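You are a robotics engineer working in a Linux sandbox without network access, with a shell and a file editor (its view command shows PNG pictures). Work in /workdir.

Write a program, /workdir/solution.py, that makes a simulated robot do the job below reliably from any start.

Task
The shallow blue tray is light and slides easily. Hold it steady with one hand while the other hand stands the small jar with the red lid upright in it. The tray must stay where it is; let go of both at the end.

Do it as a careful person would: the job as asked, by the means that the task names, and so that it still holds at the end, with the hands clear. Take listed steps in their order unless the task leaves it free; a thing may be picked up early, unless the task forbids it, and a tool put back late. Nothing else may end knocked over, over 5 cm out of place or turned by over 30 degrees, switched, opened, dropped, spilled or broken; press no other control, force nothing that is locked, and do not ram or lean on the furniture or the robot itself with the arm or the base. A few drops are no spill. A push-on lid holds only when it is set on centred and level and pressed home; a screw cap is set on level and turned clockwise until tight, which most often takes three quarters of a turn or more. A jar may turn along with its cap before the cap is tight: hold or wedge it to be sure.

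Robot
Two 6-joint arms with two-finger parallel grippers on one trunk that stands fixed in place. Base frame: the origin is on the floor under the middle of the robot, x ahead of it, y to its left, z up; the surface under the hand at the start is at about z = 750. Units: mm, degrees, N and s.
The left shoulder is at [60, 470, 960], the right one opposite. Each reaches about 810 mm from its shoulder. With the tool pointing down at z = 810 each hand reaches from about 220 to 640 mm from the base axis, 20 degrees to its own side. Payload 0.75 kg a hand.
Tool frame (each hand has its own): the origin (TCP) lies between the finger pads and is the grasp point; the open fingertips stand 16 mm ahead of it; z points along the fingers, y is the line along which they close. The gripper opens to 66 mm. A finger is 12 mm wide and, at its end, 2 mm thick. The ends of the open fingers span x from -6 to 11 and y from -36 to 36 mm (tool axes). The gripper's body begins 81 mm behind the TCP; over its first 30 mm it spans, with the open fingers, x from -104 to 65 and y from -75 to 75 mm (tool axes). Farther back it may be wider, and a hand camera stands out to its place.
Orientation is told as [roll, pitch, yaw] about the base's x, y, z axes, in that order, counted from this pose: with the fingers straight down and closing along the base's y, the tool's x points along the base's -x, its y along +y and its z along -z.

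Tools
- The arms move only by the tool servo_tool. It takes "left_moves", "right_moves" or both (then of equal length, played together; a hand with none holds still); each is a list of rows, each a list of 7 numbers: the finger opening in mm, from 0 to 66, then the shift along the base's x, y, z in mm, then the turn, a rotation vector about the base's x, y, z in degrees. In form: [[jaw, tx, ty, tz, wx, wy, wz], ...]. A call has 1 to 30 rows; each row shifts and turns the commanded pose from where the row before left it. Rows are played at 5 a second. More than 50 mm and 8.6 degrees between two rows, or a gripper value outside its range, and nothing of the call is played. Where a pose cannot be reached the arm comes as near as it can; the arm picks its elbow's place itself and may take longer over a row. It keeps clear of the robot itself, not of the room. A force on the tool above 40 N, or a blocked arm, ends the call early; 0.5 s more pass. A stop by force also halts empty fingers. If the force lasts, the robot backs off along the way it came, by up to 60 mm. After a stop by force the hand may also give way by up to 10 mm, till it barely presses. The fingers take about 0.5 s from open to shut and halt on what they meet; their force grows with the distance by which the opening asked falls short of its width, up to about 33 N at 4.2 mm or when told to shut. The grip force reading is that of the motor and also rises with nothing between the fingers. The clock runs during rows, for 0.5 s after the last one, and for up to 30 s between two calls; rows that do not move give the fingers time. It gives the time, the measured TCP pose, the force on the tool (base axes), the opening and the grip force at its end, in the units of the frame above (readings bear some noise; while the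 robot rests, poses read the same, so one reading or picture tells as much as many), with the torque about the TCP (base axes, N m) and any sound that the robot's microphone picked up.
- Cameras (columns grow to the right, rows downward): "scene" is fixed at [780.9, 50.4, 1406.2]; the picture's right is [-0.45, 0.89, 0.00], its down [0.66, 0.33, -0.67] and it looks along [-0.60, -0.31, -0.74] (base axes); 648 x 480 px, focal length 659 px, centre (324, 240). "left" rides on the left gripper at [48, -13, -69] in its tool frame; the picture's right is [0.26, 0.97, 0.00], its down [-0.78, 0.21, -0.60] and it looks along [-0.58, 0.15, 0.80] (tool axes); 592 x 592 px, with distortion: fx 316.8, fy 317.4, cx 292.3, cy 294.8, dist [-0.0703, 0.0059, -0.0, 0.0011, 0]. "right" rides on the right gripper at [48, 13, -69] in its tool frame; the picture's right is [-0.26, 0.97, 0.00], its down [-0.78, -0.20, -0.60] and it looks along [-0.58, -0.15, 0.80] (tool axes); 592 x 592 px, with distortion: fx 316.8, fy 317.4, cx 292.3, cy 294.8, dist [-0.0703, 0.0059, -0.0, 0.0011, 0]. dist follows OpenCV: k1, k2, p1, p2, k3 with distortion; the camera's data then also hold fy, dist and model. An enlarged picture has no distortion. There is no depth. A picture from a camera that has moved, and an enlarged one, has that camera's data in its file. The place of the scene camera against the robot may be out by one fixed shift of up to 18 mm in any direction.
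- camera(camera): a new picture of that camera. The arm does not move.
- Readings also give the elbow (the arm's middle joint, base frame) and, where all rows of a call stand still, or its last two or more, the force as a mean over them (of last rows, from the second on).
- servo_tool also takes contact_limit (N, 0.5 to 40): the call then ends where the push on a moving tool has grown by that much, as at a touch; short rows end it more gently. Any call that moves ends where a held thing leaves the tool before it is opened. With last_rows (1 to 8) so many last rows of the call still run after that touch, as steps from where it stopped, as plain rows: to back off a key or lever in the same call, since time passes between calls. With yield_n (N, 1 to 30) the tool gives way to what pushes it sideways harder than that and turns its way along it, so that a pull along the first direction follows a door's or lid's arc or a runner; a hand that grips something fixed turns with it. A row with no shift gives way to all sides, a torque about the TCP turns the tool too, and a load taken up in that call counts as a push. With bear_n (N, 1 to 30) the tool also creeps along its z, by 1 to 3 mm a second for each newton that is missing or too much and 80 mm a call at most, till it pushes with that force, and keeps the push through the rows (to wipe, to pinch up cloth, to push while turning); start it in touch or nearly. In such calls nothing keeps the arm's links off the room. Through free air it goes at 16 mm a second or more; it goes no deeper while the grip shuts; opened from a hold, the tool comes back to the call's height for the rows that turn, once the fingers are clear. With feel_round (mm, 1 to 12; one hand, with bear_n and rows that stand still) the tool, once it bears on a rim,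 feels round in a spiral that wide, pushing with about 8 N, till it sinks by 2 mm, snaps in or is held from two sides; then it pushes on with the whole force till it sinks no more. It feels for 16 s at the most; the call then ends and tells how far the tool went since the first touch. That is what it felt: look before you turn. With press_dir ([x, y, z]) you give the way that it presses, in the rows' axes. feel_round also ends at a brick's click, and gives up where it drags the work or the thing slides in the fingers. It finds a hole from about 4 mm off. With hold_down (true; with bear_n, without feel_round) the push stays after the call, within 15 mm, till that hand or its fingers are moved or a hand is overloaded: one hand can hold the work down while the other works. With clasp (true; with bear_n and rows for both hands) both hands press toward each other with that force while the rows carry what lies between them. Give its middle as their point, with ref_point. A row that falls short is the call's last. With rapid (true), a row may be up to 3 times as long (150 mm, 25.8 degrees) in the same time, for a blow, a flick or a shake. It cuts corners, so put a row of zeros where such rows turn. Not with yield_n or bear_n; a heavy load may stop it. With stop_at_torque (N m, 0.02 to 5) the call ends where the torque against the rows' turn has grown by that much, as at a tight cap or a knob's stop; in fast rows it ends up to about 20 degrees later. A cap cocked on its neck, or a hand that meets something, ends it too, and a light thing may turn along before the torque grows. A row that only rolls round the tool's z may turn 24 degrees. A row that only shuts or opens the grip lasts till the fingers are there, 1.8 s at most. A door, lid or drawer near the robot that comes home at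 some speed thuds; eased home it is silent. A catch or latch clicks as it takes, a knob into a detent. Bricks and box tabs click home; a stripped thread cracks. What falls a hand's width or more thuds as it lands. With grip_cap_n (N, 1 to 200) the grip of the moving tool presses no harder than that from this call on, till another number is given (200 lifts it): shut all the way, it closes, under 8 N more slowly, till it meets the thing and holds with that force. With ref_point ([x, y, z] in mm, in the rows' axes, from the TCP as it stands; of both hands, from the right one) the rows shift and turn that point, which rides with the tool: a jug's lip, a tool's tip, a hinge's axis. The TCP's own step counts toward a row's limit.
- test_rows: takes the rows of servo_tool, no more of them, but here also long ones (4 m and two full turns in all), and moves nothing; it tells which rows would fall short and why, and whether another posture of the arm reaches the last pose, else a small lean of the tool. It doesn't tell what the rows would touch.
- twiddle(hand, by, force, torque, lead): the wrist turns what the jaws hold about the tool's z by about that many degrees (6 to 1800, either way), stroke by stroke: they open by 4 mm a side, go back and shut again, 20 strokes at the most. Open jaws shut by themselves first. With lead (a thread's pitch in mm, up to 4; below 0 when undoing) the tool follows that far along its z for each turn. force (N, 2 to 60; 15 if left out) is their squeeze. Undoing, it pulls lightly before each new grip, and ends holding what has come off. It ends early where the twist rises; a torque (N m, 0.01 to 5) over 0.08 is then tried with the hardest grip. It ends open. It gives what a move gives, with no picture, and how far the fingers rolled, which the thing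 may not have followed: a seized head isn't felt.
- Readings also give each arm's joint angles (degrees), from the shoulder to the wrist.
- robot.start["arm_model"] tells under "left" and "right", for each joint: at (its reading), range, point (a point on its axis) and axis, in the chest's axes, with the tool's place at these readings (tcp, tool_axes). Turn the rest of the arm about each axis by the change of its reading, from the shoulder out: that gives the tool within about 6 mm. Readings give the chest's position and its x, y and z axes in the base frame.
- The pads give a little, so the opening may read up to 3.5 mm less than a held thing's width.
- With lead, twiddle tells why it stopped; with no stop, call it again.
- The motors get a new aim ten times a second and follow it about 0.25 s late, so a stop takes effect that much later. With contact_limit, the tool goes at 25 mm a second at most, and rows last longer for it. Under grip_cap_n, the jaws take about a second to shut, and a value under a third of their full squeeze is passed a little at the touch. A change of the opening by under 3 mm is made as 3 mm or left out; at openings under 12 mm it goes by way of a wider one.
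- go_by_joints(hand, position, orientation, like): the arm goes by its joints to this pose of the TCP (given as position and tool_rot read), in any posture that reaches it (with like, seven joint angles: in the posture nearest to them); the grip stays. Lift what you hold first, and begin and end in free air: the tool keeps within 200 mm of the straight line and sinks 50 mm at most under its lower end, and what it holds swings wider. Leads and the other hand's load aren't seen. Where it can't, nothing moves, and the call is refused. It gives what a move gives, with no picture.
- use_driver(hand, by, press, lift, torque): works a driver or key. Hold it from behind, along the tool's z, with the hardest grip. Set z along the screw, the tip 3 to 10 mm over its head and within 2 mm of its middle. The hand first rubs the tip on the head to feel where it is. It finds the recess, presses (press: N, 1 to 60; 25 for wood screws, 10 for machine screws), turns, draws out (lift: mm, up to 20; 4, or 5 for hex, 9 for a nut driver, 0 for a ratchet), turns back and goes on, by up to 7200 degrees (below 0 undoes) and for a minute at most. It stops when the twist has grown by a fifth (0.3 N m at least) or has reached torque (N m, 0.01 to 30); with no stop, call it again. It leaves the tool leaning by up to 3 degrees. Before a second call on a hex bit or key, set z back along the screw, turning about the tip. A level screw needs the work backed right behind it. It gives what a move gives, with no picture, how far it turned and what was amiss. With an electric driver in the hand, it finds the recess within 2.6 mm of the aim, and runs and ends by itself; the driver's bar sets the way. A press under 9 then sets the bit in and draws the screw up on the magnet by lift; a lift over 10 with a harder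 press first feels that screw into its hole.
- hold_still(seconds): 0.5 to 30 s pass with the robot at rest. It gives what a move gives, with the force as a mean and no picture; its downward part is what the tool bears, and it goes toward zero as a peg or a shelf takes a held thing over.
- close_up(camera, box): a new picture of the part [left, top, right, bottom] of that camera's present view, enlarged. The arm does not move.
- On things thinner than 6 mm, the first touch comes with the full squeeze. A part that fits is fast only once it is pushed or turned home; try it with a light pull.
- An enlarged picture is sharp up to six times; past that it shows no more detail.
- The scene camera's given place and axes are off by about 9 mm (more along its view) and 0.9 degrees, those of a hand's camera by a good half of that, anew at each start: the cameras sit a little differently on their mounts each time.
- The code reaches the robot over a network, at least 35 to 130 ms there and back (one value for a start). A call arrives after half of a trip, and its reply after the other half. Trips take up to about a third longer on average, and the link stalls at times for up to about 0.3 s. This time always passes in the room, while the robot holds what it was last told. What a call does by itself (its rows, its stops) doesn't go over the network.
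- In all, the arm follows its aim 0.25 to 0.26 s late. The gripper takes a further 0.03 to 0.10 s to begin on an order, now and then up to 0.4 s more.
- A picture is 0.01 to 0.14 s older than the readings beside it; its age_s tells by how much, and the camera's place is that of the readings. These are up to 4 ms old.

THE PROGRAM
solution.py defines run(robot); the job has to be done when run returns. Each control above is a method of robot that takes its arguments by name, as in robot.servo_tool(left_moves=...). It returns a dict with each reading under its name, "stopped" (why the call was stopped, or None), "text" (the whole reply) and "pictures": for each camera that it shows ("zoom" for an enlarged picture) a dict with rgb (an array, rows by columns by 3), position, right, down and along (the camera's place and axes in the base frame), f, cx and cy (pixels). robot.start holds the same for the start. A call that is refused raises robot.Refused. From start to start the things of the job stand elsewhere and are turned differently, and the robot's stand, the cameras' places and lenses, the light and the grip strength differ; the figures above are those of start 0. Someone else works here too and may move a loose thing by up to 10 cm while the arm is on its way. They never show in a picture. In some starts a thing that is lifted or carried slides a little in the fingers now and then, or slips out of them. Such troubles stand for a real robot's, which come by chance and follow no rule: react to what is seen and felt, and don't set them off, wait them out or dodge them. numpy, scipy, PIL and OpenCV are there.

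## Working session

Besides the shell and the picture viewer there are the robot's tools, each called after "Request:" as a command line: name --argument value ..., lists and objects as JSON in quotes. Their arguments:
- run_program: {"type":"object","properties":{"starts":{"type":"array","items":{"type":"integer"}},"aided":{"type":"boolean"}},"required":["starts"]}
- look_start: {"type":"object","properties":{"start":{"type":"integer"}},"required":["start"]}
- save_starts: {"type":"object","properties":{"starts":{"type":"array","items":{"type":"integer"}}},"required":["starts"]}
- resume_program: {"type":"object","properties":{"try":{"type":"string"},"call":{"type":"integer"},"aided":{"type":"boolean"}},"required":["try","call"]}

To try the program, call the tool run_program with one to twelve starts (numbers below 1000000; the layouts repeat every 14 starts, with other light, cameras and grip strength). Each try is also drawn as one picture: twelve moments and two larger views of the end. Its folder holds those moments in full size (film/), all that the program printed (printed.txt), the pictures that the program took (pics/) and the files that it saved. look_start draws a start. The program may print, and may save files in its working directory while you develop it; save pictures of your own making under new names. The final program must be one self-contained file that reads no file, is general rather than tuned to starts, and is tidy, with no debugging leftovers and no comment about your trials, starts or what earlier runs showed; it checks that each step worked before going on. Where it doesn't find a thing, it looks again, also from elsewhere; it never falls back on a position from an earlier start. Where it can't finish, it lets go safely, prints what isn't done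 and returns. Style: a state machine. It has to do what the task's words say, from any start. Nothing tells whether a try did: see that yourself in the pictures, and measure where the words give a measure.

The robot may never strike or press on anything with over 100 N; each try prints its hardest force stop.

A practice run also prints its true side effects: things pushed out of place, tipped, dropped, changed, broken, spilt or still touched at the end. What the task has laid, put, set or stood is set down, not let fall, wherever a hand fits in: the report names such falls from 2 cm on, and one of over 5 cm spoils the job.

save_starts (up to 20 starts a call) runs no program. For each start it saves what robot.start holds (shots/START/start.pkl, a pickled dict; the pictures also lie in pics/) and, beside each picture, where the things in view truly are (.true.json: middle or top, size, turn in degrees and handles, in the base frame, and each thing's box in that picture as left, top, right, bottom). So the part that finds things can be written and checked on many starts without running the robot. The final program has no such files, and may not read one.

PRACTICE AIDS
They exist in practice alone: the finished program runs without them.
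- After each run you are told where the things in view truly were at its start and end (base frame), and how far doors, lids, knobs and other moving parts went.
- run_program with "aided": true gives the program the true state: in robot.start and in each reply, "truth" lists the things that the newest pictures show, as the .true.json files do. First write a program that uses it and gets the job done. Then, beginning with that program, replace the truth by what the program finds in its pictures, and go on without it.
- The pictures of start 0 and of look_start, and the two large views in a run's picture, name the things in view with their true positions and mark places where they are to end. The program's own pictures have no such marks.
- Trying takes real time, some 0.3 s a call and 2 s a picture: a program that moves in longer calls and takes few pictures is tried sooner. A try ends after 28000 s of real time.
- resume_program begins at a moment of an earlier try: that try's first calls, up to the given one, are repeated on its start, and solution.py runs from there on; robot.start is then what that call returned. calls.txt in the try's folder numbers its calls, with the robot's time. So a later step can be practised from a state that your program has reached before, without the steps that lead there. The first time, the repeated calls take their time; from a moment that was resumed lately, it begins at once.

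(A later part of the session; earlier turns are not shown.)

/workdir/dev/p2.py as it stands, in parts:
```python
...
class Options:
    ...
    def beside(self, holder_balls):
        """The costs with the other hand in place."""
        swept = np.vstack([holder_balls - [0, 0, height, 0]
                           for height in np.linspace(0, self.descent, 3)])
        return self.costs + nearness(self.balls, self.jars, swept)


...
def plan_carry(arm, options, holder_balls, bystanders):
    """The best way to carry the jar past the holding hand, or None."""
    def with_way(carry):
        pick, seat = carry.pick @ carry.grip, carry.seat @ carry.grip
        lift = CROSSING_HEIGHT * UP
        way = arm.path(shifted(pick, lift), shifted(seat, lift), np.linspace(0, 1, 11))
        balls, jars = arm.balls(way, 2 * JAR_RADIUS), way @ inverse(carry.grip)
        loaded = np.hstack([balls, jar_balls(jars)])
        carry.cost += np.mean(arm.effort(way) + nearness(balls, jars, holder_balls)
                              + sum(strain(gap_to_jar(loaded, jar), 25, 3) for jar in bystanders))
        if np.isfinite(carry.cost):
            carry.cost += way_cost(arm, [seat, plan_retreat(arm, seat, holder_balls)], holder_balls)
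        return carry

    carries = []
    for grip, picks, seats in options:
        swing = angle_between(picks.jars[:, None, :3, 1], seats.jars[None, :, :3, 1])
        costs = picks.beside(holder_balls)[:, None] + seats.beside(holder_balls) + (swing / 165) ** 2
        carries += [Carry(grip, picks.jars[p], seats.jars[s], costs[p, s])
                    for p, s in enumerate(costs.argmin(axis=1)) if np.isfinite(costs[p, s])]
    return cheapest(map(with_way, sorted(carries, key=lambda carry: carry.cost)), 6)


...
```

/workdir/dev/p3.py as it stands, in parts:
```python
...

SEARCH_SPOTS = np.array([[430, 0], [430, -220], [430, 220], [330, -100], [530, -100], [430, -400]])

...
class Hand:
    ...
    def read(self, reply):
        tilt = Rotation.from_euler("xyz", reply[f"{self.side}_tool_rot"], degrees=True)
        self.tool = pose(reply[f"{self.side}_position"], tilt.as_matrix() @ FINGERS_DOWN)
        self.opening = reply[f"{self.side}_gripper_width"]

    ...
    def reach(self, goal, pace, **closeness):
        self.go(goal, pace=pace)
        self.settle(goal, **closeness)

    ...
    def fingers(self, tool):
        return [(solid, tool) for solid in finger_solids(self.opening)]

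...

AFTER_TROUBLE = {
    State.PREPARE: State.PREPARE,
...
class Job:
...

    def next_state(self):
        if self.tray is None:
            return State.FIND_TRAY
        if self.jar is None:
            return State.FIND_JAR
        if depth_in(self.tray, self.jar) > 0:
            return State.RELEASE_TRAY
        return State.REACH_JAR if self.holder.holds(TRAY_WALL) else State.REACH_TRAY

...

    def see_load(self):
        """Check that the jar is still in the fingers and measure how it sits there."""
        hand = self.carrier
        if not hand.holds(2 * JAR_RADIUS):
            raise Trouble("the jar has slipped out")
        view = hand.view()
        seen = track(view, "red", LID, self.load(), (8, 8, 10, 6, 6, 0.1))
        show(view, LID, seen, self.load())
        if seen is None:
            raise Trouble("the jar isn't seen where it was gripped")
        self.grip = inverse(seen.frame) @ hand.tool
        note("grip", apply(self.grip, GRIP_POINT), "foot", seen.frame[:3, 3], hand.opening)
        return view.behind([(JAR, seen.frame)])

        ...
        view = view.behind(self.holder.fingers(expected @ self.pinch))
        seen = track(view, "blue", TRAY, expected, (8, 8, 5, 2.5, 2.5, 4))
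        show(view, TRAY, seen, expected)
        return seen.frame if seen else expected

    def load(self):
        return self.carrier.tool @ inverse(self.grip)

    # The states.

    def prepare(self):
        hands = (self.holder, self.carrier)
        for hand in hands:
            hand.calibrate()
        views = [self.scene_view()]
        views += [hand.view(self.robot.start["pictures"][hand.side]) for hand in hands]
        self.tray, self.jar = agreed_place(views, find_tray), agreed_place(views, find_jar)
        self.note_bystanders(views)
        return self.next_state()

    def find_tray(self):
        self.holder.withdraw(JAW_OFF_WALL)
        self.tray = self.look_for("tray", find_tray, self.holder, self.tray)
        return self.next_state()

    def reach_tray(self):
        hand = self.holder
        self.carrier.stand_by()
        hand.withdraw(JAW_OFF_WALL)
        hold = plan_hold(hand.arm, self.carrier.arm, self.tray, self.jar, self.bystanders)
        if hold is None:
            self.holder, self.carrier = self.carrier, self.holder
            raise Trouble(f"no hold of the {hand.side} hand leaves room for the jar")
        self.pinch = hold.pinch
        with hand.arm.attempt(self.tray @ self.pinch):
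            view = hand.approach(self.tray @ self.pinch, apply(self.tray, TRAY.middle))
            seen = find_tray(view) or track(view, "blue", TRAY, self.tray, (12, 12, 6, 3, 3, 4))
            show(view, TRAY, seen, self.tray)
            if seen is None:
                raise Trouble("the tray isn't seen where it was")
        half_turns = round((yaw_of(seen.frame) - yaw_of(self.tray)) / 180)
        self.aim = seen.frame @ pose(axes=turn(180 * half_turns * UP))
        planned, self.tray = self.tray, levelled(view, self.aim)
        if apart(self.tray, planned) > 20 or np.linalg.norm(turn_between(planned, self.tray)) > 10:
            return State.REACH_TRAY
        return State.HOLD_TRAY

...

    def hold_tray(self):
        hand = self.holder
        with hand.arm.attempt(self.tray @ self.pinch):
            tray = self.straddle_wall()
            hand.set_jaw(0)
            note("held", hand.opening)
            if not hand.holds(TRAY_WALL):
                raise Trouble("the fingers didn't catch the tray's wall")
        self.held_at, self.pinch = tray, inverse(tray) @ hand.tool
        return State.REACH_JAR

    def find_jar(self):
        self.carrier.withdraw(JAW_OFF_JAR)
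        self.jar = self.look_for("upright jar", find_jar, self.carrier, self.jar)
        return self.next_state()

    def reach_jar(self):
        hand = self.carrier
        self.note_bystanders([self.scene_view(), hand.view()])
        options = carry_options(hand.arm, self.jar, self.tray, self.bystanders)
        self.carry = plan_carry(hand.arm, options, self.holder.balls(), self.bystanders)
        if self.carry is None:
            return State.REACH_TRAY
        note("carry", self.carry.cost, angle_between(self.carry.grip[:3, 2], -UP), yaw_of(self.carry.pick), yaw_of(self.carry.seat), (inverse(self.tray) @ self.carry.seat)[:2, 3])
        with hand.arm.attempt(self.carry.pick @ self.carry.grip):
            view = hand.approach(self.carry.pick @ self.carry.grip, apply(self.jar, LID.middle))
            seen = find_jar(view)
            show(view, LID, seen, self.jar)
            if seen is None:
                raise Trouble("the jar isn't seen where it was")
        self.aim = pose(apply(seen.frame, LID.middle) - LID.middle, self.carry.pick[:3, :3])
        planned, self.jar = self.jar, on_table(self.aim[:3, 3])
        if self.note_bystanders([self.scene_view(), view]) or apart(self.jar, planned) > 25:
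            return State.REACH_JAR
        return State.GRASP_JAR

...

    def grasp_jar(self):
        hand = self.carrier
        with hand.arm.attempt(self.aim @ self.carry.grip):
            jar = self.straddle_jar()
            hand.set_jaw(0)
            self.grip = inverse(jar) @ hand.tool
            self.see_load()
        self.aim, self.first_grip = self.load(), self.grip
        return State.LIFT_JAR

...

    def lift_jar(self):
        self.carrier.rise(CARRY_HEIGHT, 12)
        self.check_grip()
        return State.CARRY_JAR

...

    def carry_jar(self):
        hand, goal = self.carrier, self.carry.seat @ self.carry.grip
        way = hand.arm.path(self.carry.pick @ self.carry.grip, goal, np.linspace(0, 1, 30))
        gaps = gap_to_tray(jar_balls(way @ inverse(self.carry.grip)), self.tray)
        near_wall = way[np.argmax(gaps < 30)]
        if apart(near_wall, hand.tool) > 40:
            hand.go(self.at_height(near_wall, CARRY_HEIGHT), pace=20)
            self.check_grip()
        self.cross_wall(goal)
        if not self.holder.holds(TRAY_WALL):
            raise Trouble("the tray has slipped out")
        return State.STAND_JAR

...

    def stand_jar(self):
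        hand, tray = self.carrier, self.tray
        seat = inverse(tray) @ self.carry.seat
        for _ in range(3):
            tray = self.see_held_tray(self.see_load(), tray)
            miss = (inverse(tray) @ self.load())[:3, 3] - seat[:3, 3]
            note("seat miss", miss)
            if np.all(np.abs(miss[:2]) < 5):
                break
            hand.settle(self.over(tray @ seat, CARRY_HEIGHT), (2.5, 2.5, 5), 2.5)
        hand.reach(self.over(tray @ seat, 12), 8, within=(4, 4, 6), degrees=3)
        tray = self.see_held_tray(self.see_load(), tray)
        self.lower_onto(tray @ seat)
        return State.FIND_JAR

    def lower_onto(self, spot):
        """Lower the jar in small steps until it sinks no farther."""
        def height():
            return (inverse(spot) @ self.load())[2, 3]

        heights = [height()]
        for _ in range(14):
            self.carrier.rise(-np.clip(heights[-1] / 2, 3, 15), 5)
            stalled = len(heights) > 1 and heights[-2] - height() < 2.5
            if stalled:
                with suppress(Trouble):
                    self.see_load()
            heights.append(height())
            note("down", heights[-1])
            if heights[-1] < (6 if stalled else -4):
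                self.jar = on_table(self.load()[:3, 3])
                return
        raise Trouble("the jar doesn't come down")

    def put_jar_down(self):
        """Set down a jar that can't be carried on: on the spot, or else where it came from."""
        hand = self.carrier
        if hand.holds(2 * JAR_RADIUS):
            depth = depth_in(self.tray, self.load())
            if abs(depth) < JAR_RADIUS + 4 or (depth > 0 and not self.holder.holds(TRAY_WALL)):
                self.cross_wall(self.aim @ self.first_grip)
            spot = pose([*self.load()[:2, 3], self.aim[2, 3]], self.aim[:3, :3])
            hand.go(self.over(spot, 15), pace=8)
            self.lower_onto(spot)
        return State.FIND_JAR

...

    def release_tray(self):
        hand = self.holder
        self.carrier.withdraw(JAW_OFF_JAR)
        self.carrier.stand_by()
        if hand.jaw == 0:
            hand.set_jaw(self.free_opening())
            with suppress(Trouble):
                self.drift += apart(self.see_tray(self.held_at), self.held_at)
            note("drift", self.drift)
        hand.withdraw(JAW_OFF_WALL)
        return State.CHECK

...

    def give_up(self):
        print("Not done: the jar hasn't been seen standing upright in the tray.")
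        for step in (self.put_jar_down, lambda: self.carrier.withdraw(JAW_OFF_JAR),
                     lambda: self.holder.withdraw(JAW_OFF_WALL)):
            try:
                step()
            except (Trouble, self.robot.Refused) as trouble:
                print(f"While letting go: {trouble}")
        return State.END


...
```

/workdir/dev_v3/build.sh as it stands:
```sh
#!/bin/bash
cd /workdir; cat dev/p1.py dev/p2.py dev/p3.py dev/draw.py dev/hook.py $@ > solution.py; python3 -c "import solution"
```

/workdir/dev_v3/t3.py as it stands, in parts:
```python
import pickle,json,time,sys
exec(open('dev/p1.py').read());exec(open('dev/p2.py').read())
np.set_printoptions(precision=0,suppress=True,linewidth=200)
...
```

```bash
cd /workdir; python3 - <<'EOF'
def edit(p, pairs):
    s=open(p).read()
    for a,b in pairs:
        assert s.count(a)==1,a
        s=s.replace(a,b)
    open(p,'w').write(s)
def doc(sig,text): return (f'    def {sig}:\n', f'    def {sig}:\n        """{text}"""\n')
edit('dev/p3.py',[
 doc('prepare(self)',"Calibrate both hand cameras and take a first look at the table."),
 doc('find_tray(self)',"Free the holder and look round for the tray."),
 doc('reach_tray(self)',"Choose a hold, go over it, and see that the tray is where the plan took it to be."),
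 doc('hold_tray(self)',"Pinch the tray's wall and feel that it is between the fingers."),
 doc('find_jar(self)',"Free the carrier and look round for the jar."),
 doc('reach_jar(self)',"Choose a grip, go over it, and see that the jar is where the plan took it to be."),
 doc('grasp_jar(self)',"Grip the jar's body; feel and see that it is held."),
 doc('lift_jar(self)',"Lift the jar and see that it has come along."),
 doc('carry_jar(self)',"Bring the jar over the tray, which must still be held."),
 doc('stand_jar(self)',"Line the jar up with its place in the tray by sight, and set it down."),
 doc('release_tray(self)',"Take the carrier away, let go of the tray, and measure how far it has moved."),
 doc('give_up(self)',"Say what isn't done, set down what is held, and take the hands away."),
 doc('next_state(self)',"What is left to do, going by what has been seen and what is held."),
 doc('load(self)',"The pose of the jar in the carrier's fingers."),
 ('SEARCH_SPOTS = np','# Looking at these spots in turn covers the part of the table that is within reach.\nSEARCH_SPOTS = np'),
 ('AFTER_TROUBLE = {','# Where to go on when a state\'s step fails; from any other state the job is given up.\nAFTER_TROUBLE = {'),
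 ('    # The states.\n','    # The states, each after the helpers that it needs.\n'),
])
edit('dev/p2.py',[
 ('''        costs = picks.beside(holder_balls)[:, None] + seats.beside(holder_balls) + (swing / 165) ** 2
''','''        costs = picks.beside(holder_balls)[:, None] + seats.beside(holder_balls)
        costs += (swing / 165) ** 2
'''),
])
# lower_onto goes before stand_jar
s=open('dev/p3.py').read()
i,j,k=s.index('    def stand_jar'),s.index('    def lower_onto'),s.index('    def put_jar_down')
open('dev/p3.py','w').write(s[:i]+s[j:k]+s[i:j]+s[k:])
EOF
cat > dev/final.sh <<'EOF'
#!/bin/bash
cd /workdir; (cat dev/p1.py; echo; cat dev/p2.py; echo; cat dev/p3.py) | grep -vE '^\s+(note|show)\(' > solution.py; python3 -c "import solution"
EOF
bash dev/final.sh; awk 'length>100{print FILENAME":"FNR": "length}' solution.py; python3 -m pyflakes solution.py; python3 -m pycodestyle --max-line-length=100 solution.py 2>&1 | head; wc -l solution.py; grep -nE "open\(|truth|pickle|note\(|show\(|print\(" solution.py
python3 - <<'EOF'
import ast,re,collections
s=open('/workdir/solution.py').read();t=ast.parse(s)
c=collections.Counter(re.findall(r'[A-Za-z_]\w*',s))
names=set()
for n in ast.walk(t):
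    if isinstance(n,(ast.FunctionDef,ast.ClassDef)): names.add(n.name)
    if isinstance(n,ast.Name) and isinstance(n.ctx,ast.Store): names.add(n.id)
    if isinstance(n,ast.Attribute) and isinstance(n.ctx,ast.Store): names.add(n.attr)
    if isinstance(n,ast.alias): names.add(n.asname or n.name)
print([n for n in names if c[n]<2])
EOF
```

```text
python3.13: No module named pycodestyle
1398 solution.py
1045:                print(f"{state.name}: {trouble}")
1380:        print("The jar stands in the tray, and both hands are clear.")
1382:            print(f"Not done: the tray hasn't stayed in place, it moved by {self.drift:.0f} mm.")
1387:        print("Not done: the jar hasn't been seen standing upright in the tray.")
1393:                print(f"While letting go: {trouble}")
['lift_jar', 'prepare', 'stand_jar', 'release_tray', 'reach_jar', 'give_up', 'hold_tray', 'check', 'reach_tray', 'grasp_jar', 'carry_jar', '__post_init__']
python3.13: No module named pyflakes
```

Request:
run_program --starts '[50,51,52,53,54,55,56,57,58,59,60,61]'

```text
start 50: the program ran to its end; ended at 75 s after 56 calls; force stops 0; side effects: none; picture: runs/018_start50/film.png
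truly, at the start (base frame, mm): blue motor tray middle [519.0, -53.0, 767.0], turned -126.0 degrees; M3 parts jar middle [480.0, -239.0, 777.0], turned -90.0 degrees; blue motor tray top [519.0, -53.0, 752.0], turned -126.0 degrees; blue jar lid middle [480.0, -359.0, 802.0], turned -90.0 degrees; red jar lid middle [480.0, -239.0, 802.0], turned -90.0 degrees; M2 parts jar middle [480.0, -359.0, 777.0], turned -90.0 degrees; yellow battery middle [645.0, -350.0, 768.0], turned -90.0 degrees; circuit board middle [675.0, 130.0, 756.0], turned -98.0 degrees; parts dish middle [685.0, 52.0, 762.0], turned -90.0 degrees; radio throttle stick middle [714.0, -44.0, 811.0], turned to -25.0 degrees (shut -25.0, open 25.0); yellow battery black lead middle [643.0, -451.0, 758.0]; circuit board middle [675.0, 205.0, 756.0], turned -84.0 degrees; battery checker middle [665.0, -250.0, 766.0], turned 0.0 degrees; yellow battery red lead middle [650.0, -451.0, 762.0]; radio yaw gimbal middle [726.0, -44.0, 788.0], turned to 0.0 degrees (shut -25.0, open 25.0)
truly, at the end (base frame, mm): blue motor tray middle [520.0, -53.0, 767.0], turned -126.0 degrees; M3 parts jar middle [506.0, -65.0, 779.0], turned -63.0 degrees; blue motor tray top [520.0, -53.0, 752.0], turned -126.0 degrees; blue jar lid middle [480.0, -359.0, 802.0], turned -90.0 degrees; M2 parts jar middle [480.0, -359.0, 777.0], turned -90.0 degrees; red jar lid middle [506.0, -65.0, 804.0], turned -63.0 degrees; yellow battery middle [645.0, -350.0, 768.0], turned -90.0 degrees; battery checker middle [665.0, -250.0, 766.0], turned 0.0 degrees; circuit board middle [675.0, 205.0, 756.0], turned -84.0 degrees; radio pitch stick middle [726.0, -136.0, 814.0], turned to -0.0 degrees (shut -25.0, open 25.0); circuit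 board middle [675.0, 130.0, 756.0], turned -98.0 degrees; charge lead plug middle [712.0, -286.0, 754.0], turned 180.0 degrees; yellow battery black lead middle [643.0, -451.0, 758.0]; radio roll gimbal middle [726.0, -136.0, 788.0], turned to 0.0 degrees (shut -25.0, open 25.0); yellow battery red lead middle [650.0, -451.0, 762.0]; radio power button middle [722.0, -90.0, 792.0], slid to -0.0 (shut 0.0, open 2.0)
truly, parts that move: radio throttle stick turns from -25 (shut) to 25 (open) degrees: -25 at the start, -25 to -25 on the way, -25 at the end; radio yaw gimbal turns from -25 (shut) to 25 (open) degrees: 0 at the start, 0 to 0 on the way, 0 at the end; radio pitch stick turns from -25 (shut) to 25 (open) degrees: -0 at the start, -0 to -0 on the way, -0 at the end; radio roll gimbal turns from -25 (shut) to 25 (open) degrees: 0 at the start, 0 to 0 on the way, 0 at the end; radio beeper switch turns from -20 (shut) to 20 (open) degrees: -20 at the start, -20 to -20 on the way, -20 at the end; radio power button slides from 0 (shut) to 2 (open) mm: -0 at the start, -0 to -0 on the way, -0 at the end; radio arm switch turns from -20 (shut) to 20 (open) degrees: -20 at the start, -20 to -20 on the way, -20 at the end
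The jar stands in the tray, and both hands are clear.

start 51: the program ran to its end; ended at 70 s after 53 calls; force stops 0; side effects: none; picture: runs/018_start51/film.png
truly, at the start (base frame, mm): blue motor tray middle [454.0, 175.0, 767.0], turned -150.0 degrees; M3 parts jar middle [430.0, 8.0, 777.0], turned -90.0 degrees; blue motor tray top [454.0, 175.0, 752.0], turned -150.0 degrees; blue jar lid middle [430.0, -112.0, 802.0], turned -90.0 degrees; red jar lid middle [430.0, 8.0, 802.0], turned -90.0 degrees; M2 parts jar middle [430.0, -112.0, 777.0], turned -90.0 degrees; circuit board middle [625.0, 230.0, 756.0], turned -98.0 degrees; circuit board middle [625.0, 305.0, 756.0], turned -84.0 degrees; parts dish middle [635.0, 152.0, 762.0], turned -90.0 degrees; battery checker middle [615.0, -150.0, 766.0], turned 0.0 degrees; yellow battery middle [595.0, -250.0, 768.0], turned -90.0 degrees; radio throttle stick middle [664.0, 56.0, 811.0], turned to -25.0 degrees (shut -25.0, open 25.0); radio pitch stick middle [676.0, -36.0, 814.0], turned to -0.0 degrees (shut -25.0, open 25.0); radio yaw gimbal middle [676.0, 56.0, 788.0], turned to 0.0 degrees (shut -25.0, open 25.0); radio roll gimbal middle [676.0, -36.0, 788.0], turned to 0.0 degrees (shut -25.0, open 25.0); radio power button middle [672.0, 10.0, 792.0], slid to -0.0 (shut 0.0, open 2.0)
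truly, at the end (base frame, mm): blue motor tray middle [454.0, 175.0, 767.0], turned -150.0 degrees; M3 parts jar middle [432.0, 159.0, 779.0], turned -24.0 degrees; blue motor tray top [454.0, 175.0, 752.0], turned -150.0 degrees; red jar lid middle [432.0, 159.0, 804.0], turned -24.0 degrees; blue jar lid middle [430.0, -112.0, 802.0], turned -90.0 degrees; M2 parts jar middle [430.0, -112.0, 777.0], turned -90.0 degrees; yellow battery middle [595.0, -250.0, 768.0], turned -90.0 degrees; circuit board middle [625.0, 230.0, 756.0], turned -98.0 degrees; circuit board middle [625.0, 305.0, 756.0], turned -84.0 degrees; yellow battery black lead middle [593.0, -351.0, 758.0]; yellow battery red lead middle [601.0, -351.0, 762.0]; battery checker middle [615.0, -150.0, 766.0], turned 0.0 degrees; parts dish middle [635.0, 152.0, 762.0], turned -90.0 degrees; charge lead plug middle [662.0, -186.0, 754.0], turned -180.0 degrees; yellow battery plug middle [599.0, -426.0, 754.0], turned -180.0 degrees; blue battery middle [685.0, -250.0, 766.0], turned -90.0 degrees
truly, parts that move: radio throttle stick turns from -25 (shut) to 25 (open) degrees: -25 at the start, -25 to -25 on the way, -25 at the end; radio pitch stick turns from -25 (shut) to 25 (open) degrees: -0 at the start, -0 to -0 on the way, -0 at the end; radio yaw gimbal turns from -25 (shut) to 25 (open) degrees: 0 at the start, 0 to 0 on the way, 0 at the end; radio roll gimbal turns from -25 (shut) to 25 (open) degrees: 0 at the start, 0 to 0 on the way, 0 at the end; radio power button slides from 0 (shut) to 2 (open) mm: -0 at the start, -0 to -0 on the way, -0 at the end; radio beeper switch turns from -20 (shut) to 20 (open) degrees: -20 at the start, -20 to -20 on the way, -20 at the end; charger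 mode dial turns from -30 (shut) to 30 (open) degrees: 30 at the start, 30 to 30 on the way, 30 at the end; charger start button slides from 0 (shut) to 2 (open) mm: -0 at the start, -0 to -0 on the way, -0 at the end
The jar stands in the tray, and both hands are clear.

start 52: the program ran to its end; ended at 81 s after 58 calls; force stops 0; side effects: none; picture: runs/018_start52/film.png
truly, at the start (base frame, mm): blue motor tray middle [433.0, 44.0, 767.0], turned -77.0 degrees; M3 parts jar middle [480.0, -200.0, 777.0], turned -90.0 degrees; blue motor tray top [433.0, 44.0, 752.0], turned -77.0 degrees; blue jar lid middle [480.0, -320.0, 802.0], turned -90.0 degrees; red jar lid middle [480.0, -200.0, 802.0], turned -90.0 degrees; M2 parts jar middle [480.0, -320.0, 777.0], turned -90.0 degrees; yellow battery middle [645.0, -350.0, 768.0], turned -90.0 degrees; battery checker middle [665.0, -250.0, 766.0], turned 0.0 degrees; circuit board middle [675.0, 130.0, 756.0], turned -98.0 degrees; yellow battery black lead middle [643.0, -451.0, 758.0]; circuit board middle [675.0, 205.0, 756.0], turned -84.0 degrees; yellow battery red lead middle [650.0, -451.0, 762.0]; parts dish middle [685.0, 52.0, 762.0], turned -90.0 degrees; radio pitch stick middle [726.0, -136.0, 814.0], turned to -0.0 degrees (shut -25.0, open 25.0); charge lead plug middle [712.0, -286.0, 754.0], turned 180.0 degrees; radio throttle stick middle [714.0, -44.0, 811.0], turned to -25.0 degrees (shut -25.0, open 25.0)
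truly, at the end (base frame, mm): blue motor tray middle [432.0, 43.0, 767.0], turned -77.0 degrees; M3 parts jar middle [438.0, 23.0, 779.0], turned -90.0 degrees; blue motor tray top [432.0, 43.0, 752.0], turned -77.0 degrees; blue jar lid middle [480.0, -320.0, 802.0], turned -90.0 degrees; M2 parts jar middle [480.0, -320.0, 777.0], turned -90.0 degrees; red jar lid middle [438.0, 23.0, 804.0], turned -90.0 degrees; yellow battery middle [645.0, -350.0, 768.0], turned -90.0 degrees; battery checker middle [665.0, -250.0, 766.0], turned 0.0 degrees; circuit board middle [675.0, 205.0, 756.0], turned -84.0 degrees; circuit board middle [675.0, 130.0, 756.0], turned -98.0 degrees; radio pitch stick middle [726.0, -136.0, 814.0], turned to -0.0 degrees (shut -25.0, open 25.0); charge lead plug middle [712.0, -286.0, 754.0], turned 180.0 degrees; yellow battery black lead middle [643.0, -451.0, 758.0]; yellow battery red lead middle [650.0, -451.0, 762.0]; radio roll gimbal middle [726.0, -136.0, 788.0], turned to 0.0 degrees (shut -25.0, open 25.0); radio power button middle [722.0, -90.0, 792.0], slid to -0.0 (shut 0.0, open 2.0)
truly, parts that move: radio pitch stick turns from -25 (shut) to 25 (open) degrees: -0 at the start, -0 to -0 on the way, -0 at the end; radio throttle stick turns from -25 (shut) to 25 (open) degrees: -25 at the start, -25 to -25 on the way, -25 at the end; radio roll gimbal turns from -25 (shut) to 25 (open) degrees: 0 at the start, 0 to 0 on the way, 0 at the end; radio beeper switch turns from -20 (shut) to 20 (open) degrees: -20 at the start, -20 to -20 on the way, -20 at the end; radio power button slides from 0 (shut) to 2 (open) mm: -0 at the start, -0 to -0 on the way, -0 at the end; radio arm switch turns from -20 (shut) to 20 (open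) degrees: -20 at the start, -20 to -20 on the way, -20 at the end; spare 2306 motor bell turns from 0 (shut) to 360 (open) degrees: -0 at the start, -0 to -0 on the way, -0 at the end; radio yaw gimbal turns from -25 (shut) to 25 (open) degrees: 0 at the start, 0 to 0 on the way, 0 at the end
The jar stands in the tray, and both hands are clear.

start 53: the program ran to its end; ended at 85 s after 59 calls; force stops 0; side effects: none; picture: runs/018_start53/film.png
truly, at the start (base frame, mm): blue motor tray middle [409.0, 192.0, 767.0], turned 136.0 degrees; M3 parts jar middle [430.0, -141.0, 777.0], turned -90.0 degrees; blue motor tray top [409.0, 192.0, 752.0], turned 136.0 degrees; red jar lid middle [430.0, -141.0, 802.0], turned -90.0 degrees; circuit board middle [625.0, 180.0, 756.0], turned -98.0 degrees; blue jar lid middle [430.0, -261.0, 802.0], turned -90.0 degrees; circuit board middle [625.0, 255.0, 756.0], turned -84.0 degrees; parts dish middle [635.0, 102.0, 762.0], turned -90.0 degrees; M2 parts jar middle [430.0, -261.0, 777.0], turned -90.0 degrees; radio throttle stick middle [664.0, 6.0, 811.0], turned to -25.0 degrees (shut -25.0, open 25.0); radio yaw gimbal middle [676.0, 6.0, 788.0], turned to 0.0 degrees (shut -25.0, open 25.0); radio arm switch middle [709.0, 18.0, 803.0], turned to -20.0 degrees (shut -20.0, open 20.0); radio power button middle [672.0, -40.0, 792.0], slid to -0.0 (shut 0.0, open 2.0); radio controller middle [678.0, -40.0, 774.0], turned -90.0 degrees; radio pitch stick middle [676.0, -86.0, 814.0], turned to -0.0 degrees (shut -25.0, open 25.0); solder wire tube middle [751.0, 258.0, 757.0], turned -20.0 degrees
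truly, at the end (base frame, mm): blue motor tray middle [411.0, 192.0, 767.0], turned 137.0 degrees; M3 parts jar middle [429.0, 184.0, 779.0], turned 13.0 degrees; blue motor tray top [411.0, 192.0, 752.0], turned 137.0 degrees; red jar lid middle [429.0, 184.0, 804.0], turned 13.0 degrees; blue jar lid middle [430.0, -261.0, 802.0], turned -90.0 degrees; M2 parts jar middle [430.0, -261.0, 777.0], turned -90.0 degrees; yellow battery middle [595.0, -300.0, 768.0], turned -90.0 degrees; circuit board middle [625.0, 255.0, 756.0], turned -84.0 degrees; circuit board middle [625.0, 180.0, 756.0], turned -98.0 degrees; battery checker middle [615.0, -200.0, 766.0], turned 0.0 degrees; yellow battery black lead middle [593.0, -401.0, 758.0]; yellow battery red lead middle [601.0, -401.0, 762.0]; parts dish middle [635.0, 102.0, 762.0], turned -90.0 degrees; charge lead plug middle [662.0, -236.0, 754.0], turned -180.0 degrees; blue battery middle [685.0, -300.0, 766.0], turned -90.0 degrees; charge lead middle [687.0, -181.0, 753.0]
truly, parts that move: radio throttle stick turns from -25 (shut) to 25 (open) degrees: -25 at the start, -25 to -25 on the way, -25 at the end; radio yaw gimbal turns from -25 (shut) to 25 (open) degrees: 0 at the start, 0 to 0 on the way, 0 at the end; radio arm switch turns from -20 (shut) to 20 (open) degrees: -20 at the start, -20 to -20 on the way, -20 at the end; radio power button slides from 0 (shut) to 2 (open) mm: -0 at the start, -0 to -0 on the way, -0 at the end; radio pitch stick turns from -25 (shut) to 25 (open) degrees: -0 at the start, -0 to -0 on the way, -0 at the end; charger mode dial turns from -30 (shut) to 30 (open) degrees: 30 at the start, 30 to 30 on the way, 30 at the end; charger start button slides from 0 (shut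) to 2 (open) mm: -0 at the start, -0 to -0 on the way, -0 at the end; charger stop button slides from 0 (shut) to 2 (open) mm: -0 at the start, -0 to -0 on the way, -0 at the end
The jar stands in the tray, and both hands are clear.

start 54: the program ran to its end; ended at 85 s after 57 calls; force stops 0; side effects: none; picture: runs/018_start54/film.png
truly, at the start (base frame, mm): blue motor tray middle [425.0, 181.0, 767.0], turned 116.0 degrees; M3 parts jar middle [480.0, 67.0, 777.0], turned -90.0 degrees; blue motor tray top [425.0, 181.0, 752.0], turned 116.0 degrees; blue jar lid middle [480.0, -53.0, 802.0], turned -90.0 degrees; M2 parts jar middle [480.0, -53.0, 777.0], turned -90.0 degrees; red jar lid middle [480.0, 67.0, 802.0], turned -90.0 degrees; circuit board middle [675.0, 255.0, 756.0], turned -84.0 degrees; circuit board middle [675.0, 180.0, 756.0], turned -98.0 degrees; parts dish middle [685.0, 102.0, 762.0], turned -90.0 degrees; battery checker middle [665.0, -200.0, 766.0], turned 0.0 degrees; radio throttle stick middle [714.0, 6.0, 811.0], turned to -25.0 degrees (shut -25.0, open 25.0); radio pitch stick middle [726.0, -86.0, 814.0], turned to -0.0 degrees (shut -25.0, open 25.0); soldering iron middle [813.0, 370.0, 790.0], turned 0.0 degrees; soldering iron cord middle [709.0, 506.0, 756.0]; radio power button middle [722.0, -40.0, 792.0], slid to -0.0 (shut 0.0, open 2.0); solder wire tube middle [801.0, 258.0, 757.0], turned -20.0 degrees
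truly, at the end (base frame, mm): blue motor tray middle [427.0, 180.0, 767.0], turned 115.0 degrees; M3 parts jar middle [433.0, 163.0, 779.0], turned -49.0 degrees; blue motor tray top [427.0, 180.0, 752.0], turned 115.0 degrees; red jar lid middle [433.0, 163.0, 804.0], turned -49.0 degrees; blue jar lid middle [480.0, -53.0, 802.0], turned -90.0 degrees; M2 parts jar middle [480.0, -53.0, 777.0], turned -90.0 degrees; yellow battery middle [645.0, -300.0, 768.0], turned -90.0 degrees; circuit board middle [675.0, 255.0, 756.0], turned -84.0 degrees; circuit board middle [675.0, 180.0, 756.0], turned -98.0 degrees; battery checker middle [665.0, -200.0, 766.0], turned 0.0 degrees; yellow battery black lead middle [643.0, -401.0, 758.0]; yellow battery red lead middle [650.0, -401.0, 762.0]; parts dish middle [685.0, 102.0, 762.0], turned -90.0 degrees; charge lead plug middle [712.0, -236.0, 754.0], turned 180.0 degrees; blue battery middle [735.0, -300.0, 766.0], turned -90.0 degrees; charge lead middle [737.0, -181.0, 753.0]
truly, parts that move: radio throttle stick turns from -25 (shut) to 25 (open) degrees: -25 at the start, -25 to -25 on the way, -25 at the end; radio pitch stick turns from -25 (shut) to 25 (open) degrees: -0 at the start, -0 to -0 on the way, -0 at the end; radio power button slides from 0 (shut) to 2 (open) mm: -0 at the start, -0 to -0 on the way, -0 at the end; radio roll gimbal turns from -25 (shut) to 25 (open) degrees: 0 at the start, 0 to 0 on the way, 0 at the end; radio yaw gimbal turns from -25 (shut) to 25 (open) degrees: 0 at the start, 0 to 0 on the way, 0 at the end; radio beeper switch turns from -20 (shut) to 20 (open) degrees: -20 at the start, -20 to -20 on the way, -20 at the end; radio arm switch turns from -20 (shut) to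 20 (open) degrees: -20 at the start, -20 to -20 on the way, -20 at the end; spare 2306 motor bell turns from 0 (shut) to 360 (open) degrees: -0 at the start, -0 to -0 on the way, -0 at the end
The jar stands in the tray, and both hands are clear.

start 55: the program ran to its end; ended at 88 s after 59 calls; force stops 0; side effects: none; picture: runs/018_start55/film.png
truly, at the start (base frame, mm): blue motor tray middle [437.0, 72.0, 767.0], turned -149.0 degrees; M3 parts jar middle [430.0, -94.0, 777.0], turned -90.0 degrees; blue motor tray top [437.0, 72.0, 752.0], turned -149.0 degrees; blue jar lid middle [430.0, -214.0, 802.0], turned -90.0 degrees; red jar lid middle [430.0, -94.0, 802.0], turned -90.0 degrees; M2 parts jar middle [430.0, -214.0, 777.0], turned -90.0 degrees; battery checker middle [615.0, -250.0, 766.0], turned 0.0 degrees; radio pitch stick middle [676.0, -136.0, 814.0], turned to -0.0 degrees (shut -25.0, open 25.0); yellow battery middle [595.0, -350.0, 768.0], turned -90.0 degrees; circuit board middle [625.0, 205.0, 756.0], turned -84.0 degrees; radio throttle stick middle [664.0, -44.0, 811.0], turned to -25.0 degrees (shut -25.0, open 25.0); radio roll gimbal middle [676.0, -136.0, 788.0], turned to 0.0 degrees (shut -25.0, open 25.0); radio power button middle [672.0, -90.0, 792.0], slid to -0.0 (shut 0.0, open 2.0); circuit board middle [625.0, 130.0, 756.0], turned -98.0 degrees; radio controller middle [678.0, -90.0, 774.0], turned -90.0 degrees; radio beeper switch middle [708.0, -148.0, 803.0], turned to -20.0 degrees (shut -20.0, open 20.0)
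truly, at the end (base frame, mm): blue motor tray middle [440.0, 70.0, 767.0], turned -148.0 degrees; M3 parts jar middle [420.0, 60.0, 779.0], turned -140.0 degrees; blue motor tray top [440.0, 70.0, 752.0], turned -148.0 degrees; blue jar lid middle [430.0, -214.0, 802.0], turned -90.0 degrees; M2 parts jar middle [430.0, -214.0, 777.0], turned -90.0 degrees; red jar lid middle [420.0, 60.0, 804.0], turned -140.0 degrees; yellow battery middle [595.0, -350.0, 768.0], turned -90.0 degrees; circuit board middle [625.0, 205.0, 756.0], turned -84.0 degrees; battery checker middle [615.0, -250.0, 766.0], turned 0.0 degrees; circuit board middle [625.0, 130.0, 756.0], turned -98.0 degrees; radio pitch stick middle [676.0, -136.0, 814.0], turned to -0.0 degrees (shut -25.0, open 25.0); charge lead plug middle [662.0, -286.0, 754.0], turned 180.0 degrees; radio beeper switch middle [708.0, -148.0, 803.0], turned to -20.0 degrees (shut -20.0, open 20.0); yellow battery black lead middle [593.0, -451.0, 758.0]; yellow battery red lead middle [600.0, -451.0, 762.0]; charge lead middle [687.0, -231.0, 753.0]
truly, parts that move: radio pitch stick turns from -25 (shut) to 25 (open) degrees: -0 at the start, -0 to -0 on the way, -0 at the end; radio throttle stick turns from -25 (shut) to 25 (open) degrees: -25 at the start, -25 to -25 on the way, -25 at the end; radio roll gimbal turns from -25 (shut) to 25 (open) degrees: 0 at the start, 0 to 0 on the way, 0 at the end; radio power button slides from 0 (shut) to 2 (open) mm: -0 at the start, -0 to -0 on the way, -0 at the end; radio beeper switch turns from -20 (shut) to 20 (open) degrees: -20 at the start, -20 to -20 on the way, -20 at the end; radio yaw gimbal turns from -25 (shut) to 25 (open) degrees: 0 at the start, 0 to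 0 on the way, 0 at the end; charger mode dial turns from -30 (shut) to 30 (open) degrees: 30 at the start, 30 to 30 on the way, 30 at the end; charger start button slides from 0 (shut) to 2 (open) mm: -0 at the start, -0 to -0 on the way, -0 at the end
The jar stands in the tray, and both hands are clear.

start 56: the program ran to its end; ended at 78 s after 54 calls; force stops 0; side effects: none; picture: runs/018_start56/film.png
truly, at the start (base frame, mm): blue motor tray middle [446.0, -45.0, 767.0], turned 77.0 degrees; M3 parts jar middle [480.0, -223.0, 777.0], turned -90.0 degrees; blue motor tray top [446.0, -45.0, 752.0], turned 77.0 degrees; blue jar lid middle [480.0, -343.0, 802.0], turned -90.0 degrees; red jar lid middle [480.0, -223.0, 802.0], turned -90.0 degrees; M2 parts jar middle [480.0, -343.0, 777.0], turned -90.0 degrees; yellow battery middle [645.0, -350.0, 768.0], turned -90.0 degrees; circuit board middle [675.0, 130.0, 756.0], turned -98.0 degrees; parts dish middle [685.0, 52.0, 762.0], turned -90.0 degrees; yellow battery black lead middle [643.0, -451.0, 758.0]; yellow battery red lead middle [650.0, -451.0, 762.0]; radio throttle stick middle [714.0, -44.0, 811.0], turned to -25.0 degrees (shut -25.0, open 25.0); battery checker middle [665.0, -250.0, 766.0], turned 0.0 degrees; circuit board middle [675.0, 205.0, 756.0], turned -84.0 degrees; yellow battery plug middle [649.0, -526.0, 754.0], turned -180.0 degrees; radio yaw gimbal middle [726.0, -44.0, 788.0], turned to 0.0 degrees (shut -25.0, open 25.0)
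truly, at the end (base frame, mm): blue motor tray middle [447.0, -47.0, 767.0], turned 77.0 degrees; M3 parts jar middle [445.0, -67.0, 779.0], turned -89.0 degrees; blue motor tray top [447.0, -47.0, 752.0], turned 77.0 degrees; blue jar lid middle [480.0, -343.0, 802.0], turned -90.0 degrees; M2 parts jar middle [480.0, -343.0, 777.0], turned -90.0 degrees; red jar lid middle [445.0, -67.0, 804.0], turned -89.0 degrees; yellow battery middle [645.0, -350.0, 768.0], turned -90.0 degrees; battery checker middle [665.0, -250.0, 766.0], turned 0.0 degrees; circuit board middle [675.0, 205.0, 756.0], turned -84.0 degrees; circuit board middle [675.0, 130.0, 756.0], turned -98.0 degrees; radio pitch stick middle [726.0, -136.0, 814.0], turned to -0.0 degrees (shut -25.0, open 25.0); charge lead plug middle [712.0, -286.0, 754.0], turned 180.0 degrees; yellow battery black lead middle [643.0, -451.0, 758.0]; radio roll gimbal middle [726.0, -136.0, 788.0], turned to 0.0 degrees (shut -25.0, open 25.0); yellow battery red lead middle [650.0, -451.0, 762.0]; radio power button middle [722.0, -90.0, 792.0], slid to -0.0 (shut 0.0, open 2.0)
truly, parts that move: radio throttle stick turns from -25 (shut) to 25 (open) degrees: -25 at the start, -25 to -25 on the way, -25 at the end; radio yaw gimbal turns from -25 (shut) to 25 (open) degrees: 0 at the start, 0 to 0 on the way, 0 at the end; radio pitch stick turns from -25 (shut) to 25 (open) degrees: -0 at the start, -0 to -0 on the way, -0 at the end; radio roll gimbal turns from -25 (shut) to 25 (open) degrees: 0 at the start, 0 to 0 on the way, 0 at the end; radio power button slides from 0 (shut) to 2 (open) mm: -0 at the start, -0 to -0 on the way, -0 at the end; radio beeper switch turns from -20 (shut) to 20 (open) degrees: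 -20 at the start, -20 to -20 on the way, -20 at the end; charger mode dial turns from -30 (shut) to 30 (open) degrees: 30 at the start, 30 to 30 on the way, 30 at the end
The jar stands in the tray, and both hands are clear.

start 57: the program ran to its end; ended at 109 s after 83 calls; force stops 0; side effects: none; picture: runs/018_start57/film.png
truly, at the start (base frame, mm): blue motor tray middle [315.0, 177.0, 767.0], turned 51.0 degrees; M3 parts jar middle [322.0, -90.0, 777.0], turned -90.0 degrees; blue motor tray top [315.0, 177.0, 752.0], turned 51.0 degrees; red jar lid middle [322.0, -90.0, 802.0], turned -90.0 degrees; blue jar lid middle [322.0, -210.0, 802.0], turned -90.0 degrees; M2 parts jar middle [322.0, -210.0, 777.0], turned -90.0 degrees; circuit board middle [575.0, 180.0, 756.0], turned -98.0 degrees; circuit board middle [575.0, 255.0, 756.0], turned -84.0 degrees; parts dish middle [585.0, 102.0, 762.0], turned -90.0 degrees; battery checker middle [565.0, -200.0, 766.0], turned 0.0 degrees; radio pitch stick middle [626.0, -86.0, 814.0], turned to -0.0 degrees (shut -25.0, open 25.0); radio throttle stick middle [614.0, 6.0, 811.0], turned to -25.0 degrees (shut -25.0, open 25.0); radio power button middle [622.0, -40.0, 792.0], slid to -0.0 (shut 0.0, open 2.0); radio roll gimbal middle [626.0, -86.0, 788.0], turned to 0.0 degrees (shut -25.0, open 25.0); yellow battery middle [545.0, -300.0, 768.0], turned -90.0 degrees; radio controller middle [628.0, -40.0, 774.0], turned -90.0 degrees
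truly, at the end (base frame, mm): blue motor tray middle [316.0, 176.0, 767.0], turned 51.0 degrees; M3 parts jar middle [302.0, 159.0, 779.0], turned -116.0 degrees; blue motor tray top [316.0, 176.0, 752.0], turned 51.0 degrees; blue jar lid middle [322.0, -210.0, 802.0], turned -90.0 degrees; red jar lid middle [302.0, 159.0, 804.0], turned -116.0 degrees; M2 parts jar middle [322.0, -210.0, 777.0], turned -90.0 degrees; circuit board middle [575.0, 255.0, 756.0], turned -84.0 degrees; yellow battery middle [545.0, -300.0, 768.0], turned -90.0 degrees; circuit board middle [575.0, 180.0, 756.0], turned -98.0 degrees; battery checker middle [565.0, -200.0, 766.0], turned 0.0 degrees; parts dish middle [585.0, 102.0, 762.0], turned -90.0 degrees; charge lead plug middle [612.0, -236.0, 754.0], turned -180.0 degrees; yellow battery red lead middle [551.0, -401.0, 762.0]; yellow battery black lead middle [543.0, -401.0, 758.0]; blue battery middle [635.0, -300.0, 766.0], turned -90.0 degrees; charge lead middle [637.0, -181.0, 753.0]
truly, parts that move: radio pitch stick turns from -25 (shut) to 25 (open) degrees: -0 at the start, -0 to -0 on the way, -0 at the end; radio throttle stick turns from -25 (shut) to 25 (open) degrees: -25 at the start, -25 to -25 on the way, -25 at the end; radio power button slides from 0 (shut) to 2 (open) mm: -0 at the start, -0 to -0 on the way, -0 at the end; radio roll gimbal turns from -25 (shut) to 25 (open) degrees: 0 at the start, 0 to 0 on the way, 0 at the end; radio yaw gimbal turns from -25 (shut) to 25 (open) degrees: 0 at the start, 0 to 0 on the way, 0 at the end; radio beeper switch turns from -20 (shut) to 20 (open) degrees: -20 at the start, -20 to -20 on the way, -20 at the end; charger mode dial turns from -30 (shut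) to 30 (open) degrees: 30 at the start, 30 to 30 on the way, 30 at the end; charger start button slides from 0 (shut) to 2 (open) mm: -0 at the start, -0 to -0 on the way, -0 at the end
CARRY_JAR: the jar has slid in the fingers
The jar stands in the tray, and both hands are clear.

start 58: the program ran to its end; ended at 83 s after 59 calls; force stops 0; side effects: none; picture: runs/018_start58/film.png
truly, at the start (base frame, mm): blue motor tray middle [492.0, 32.0, 767.0], turned 7.0 degrees; M3 parts jar middle [574.0, -90.0, 777.0], turned -90.0 degrees; blue motor tray top [492.0, 32.0, 752.0], turned 7.0 degrees; blue jar lid middle [574.0, -210.0, 802.0], turned -90.0 degrees; red jar lid middle [574.0, -90.0, 802.0], turned -90.0 degrees; M2 parts jar middle [574.0, -210.0, 777.0], turned -90.0 degrees; yellow battery middle [645.0, -300.0, 768.0], turned -90.0 degrees; battery checker middle [665.0, -200.0, 766.0], turned 0.0 degrees; radio pitch stick middle [726.0, -86.0, 814.0], turned to -0.0 degrees (shut -25.0, open 25.0); circuit board middle [675.0, 180.0, 756.0], turned -98.0 degrees; yellow battery black lead middle [643.0, -401.0, 758.0]; yellow battery red lead middle [650.0, -401.0, 762.0]; charge lead plug middle [712.0, -236.0, 754.0], turned 180.0 degrees; radio roll gimbal middle [726.0, -86.0, 788.0], turned to 0.0 degrees (shut -25.0, open 25.0); parts dish middle [685.0, 102.0, 762.0], turned -90.0 degrees
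truly, at the end (base frame, mm): blue motor tray middle [491.0, 31.0, 767.0], turned 6.0 degrees; M3 parts jar middle [480.0, 33.0, 779.0], turned -85.0 degrees; blue motor tray top [491.0, 31.0, 752.0], turned 6.0 degrees; blue jar lid middle [574.0, -210.0, 802.0], turned -90.0 degrees; M2 parts jar middle [574.0, -210.0, 777.0], turned -90.0 degrees; red jar lid middle [480.0, 33.0, 804.0], turned -85.0 degrees; yellow battery middle [645.0, -300.0, 768.0], turned -90.0 degrees; battery checker middle [665.0, -200.0, 766.0], turned 0.0 degrees; circuit board middle [675.0, 255.0, 756.0], turned -84.0 degrees; circuit board middle [675.0, 180.0, 756.0], turned -98.0 degrees; yellow battery black lead middle [643.0, -401.0, 758.0]; yellow battery red lead middle [650.0, -401.0, 762.0]; charge lead plug middle [712.0, -236.0, 754.0], turned 180.0 degrees; parts dish middle [685.0, 102.0, 762.0], turned -90.0 degrees; radio pitch stick middle [726.0, -86.0, 814.0], turned to -0.0 degrees (shut -25.0, open 25.0); blue battery middle [735.0, -300.0, 766.0], turned -90.0 degrees
truly, parts that move: radio pitch stick turns from -25 (shut) to 25 (open) degrees: -0 at the start, -0 to -0 on the way, -0 at the end; radio roll gimbal turns from -25 (shut) to 25 (open) degrees: 0 at the start, 0 to 0 on the way, 0 at the end; radio throttle stick turns from -25 (shut) to 25 (open) degrees: -25 at the start, -25 to -25 on the way, -25 at the end; radio beeper switch turns from -20 (shut) to 20 (open) degrees: -20 at the start, -20 to -20 on the way, -20 at the end; radio power button slides from 0 (shut) to 2 (open) mm: -0 at the start, -0 to -0 on the way, -0 at the end; radio yaw gimbal turns from -25 (shut) to 25 (open) degrees: 0 at the start, 0 to 0 on the way, 0 at the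 end; radio arm switch turns from -20 (shut) to 20 (open) degrees: -20 at the start, -20 to -20 on the way, -20 at the end; spare 2306 motor bell turns from 0 (shut) to 360 (open) degrees: -0 at the start, -0 to -0 on the way, -0 at the end
The jar stands in the tray, and both hands are clear.

start 59: the program ran to its end; ended at 98 s after 74 calls; force stops 0; side effects: none; picture: runs/018_start59/film.png
truly, at the start (base frame, mm): blue motor tray middle [397.0, 138.0, 767.0], turned 163.0 degrees; M3 parts jar middle [430.0, -78.0, 777.0], turned -90.0 degrees; blue motor tray top [397.0, 138.0, 752.0], turned 163.0 degrees; blue jar lid middle [430.0, -198.0, 802.0], turned -90.0 degrees; red jar lid middle [430.0, -78.0, 802.0], turned -90.0 degrees; M2 parts jar middle [430.0, -198.0, 777.0], turned -90.0 degrees; circuit board middle [625.0, 205.0, 756.0], turned -84.0 degrees; circuit board middle [625.0, 130.0, 756.0], turned -98.0 degrees; parts dish middle [635.0, 52.0, 762.0], turned -90.0 degrees; radio pitch stick middle [676.0, -136.0, 814.0], turned to -0.0 degrees (shut -25.0, open 25.0); battery checker middle [615.0, -250.0, 766.0], turned 0.0 degrees; radio throttle stick middle [664.0, -44.0, 811.0], turned to -25.0 degrees (shut -25.0, open 25.0); radio power button middle [672.0, -90.0, 792.0], slid to -0.0 (shut 0.0, open 2.0); radio roll gimbal middle [676.0, -136.0, 788.0], turned to 0.0 degrees (shut -25.0, open 25.0); solder wire tube middle [751.0, 208.0, 757.0], turned -20.0 degrees; yellow battery middle [595.0, -350.0, 768.0], turned -90.0 degrees
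truly, at the end (base frame, mm): blue motor tray middle [401.0, 137.0, 767.0], turned 163.0 degrees; M3 parts jar middle [385.0, 147.0, 779.0], turned -21.0 degrees; blue motor tray top [401.0, 137.0, 752.0], turned 163.0 degrees; blue jar lid middle [430.0, -198.0, 802.0], turned -90.0 degrees; red jar lid middle [385.0, 147.0, 804.0], turned -21.0 degrees; M2 parts jar middle [430.0, -198.0, 777.0], turned -90.0 degrees; yellow battery middle [595.0, -350.0, 768.0], turned -90.0 degrees; circuit board middle [625.0, 205.0, 756.0], turned -84.0 degrees; battery checker middle [615.0, -250.0, 766.0], turned 0.0 degrees; circuit board middle [625.0, 130.0, 756.0], turned -98.0 degrees; charge lead plug middle [662.0, -286.0, 754.0], turned -180.0 degrees; radio roll gimbal middle [676.0, -136.0, 788.0], turned to 0.0 degrees (shut -25.0, open 25.0); yellow battery black lead middle [593.0, -451.0, 758.0]; yellow battery red lead middle [601.0, -451.0, 762.0]; radio beeper switch middle [709.0, -148.0, 803.0], turned to -20.0 degrees (shut -20.0, open 20.0); charge lead middle [687.0, -231.0, 753.0]
truly, parts that move: radio pitch stick turns from -25 (shut) to 25 (open) degrees: -0 at the start, -0 to -0 on the way, -0 at the end; radio throttle stick turns from -25 (shut) to 25 (open) degrees: -25 at the start, -25 to -25 on the way, -25 at the end; radio power button slides from 0 (shut) to 2 (open) mm: -0 at the start, -0 to -0 on the way, -0 at the end; radio roll gimbal turns from -25 (shut) to 25 (open) degrees: 0 at the start, 0 to 0 on the way, 0 at the end; radio beeper switch turns from -20 (shut) to 20 (open) degrees: -20 at the start, -20 to -20 on the way, -20 at the end; charger mode dial turns from -30 (shut) to 30 (open) degrees: 30 at the start, 30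 to 30 on the way, 30 at the end; charger start button slides from 0 (shut) to 2 (open) mm: -0 at the start, -0 to -0 on the way, -0 at the end; brass wool slides from 0 (shut) to 7 (open) mm: -0 at the start, -0 to -0 on the way, -0 at the end
GRASP_JAR: the jar isn't seen where it was
The jar stands in the tray, and both hands are clear.

start 60: the program ran to its end; ended at 79 s after 51 calls; force stops 0; side effects: none; picture: runs/018_start60/film.png
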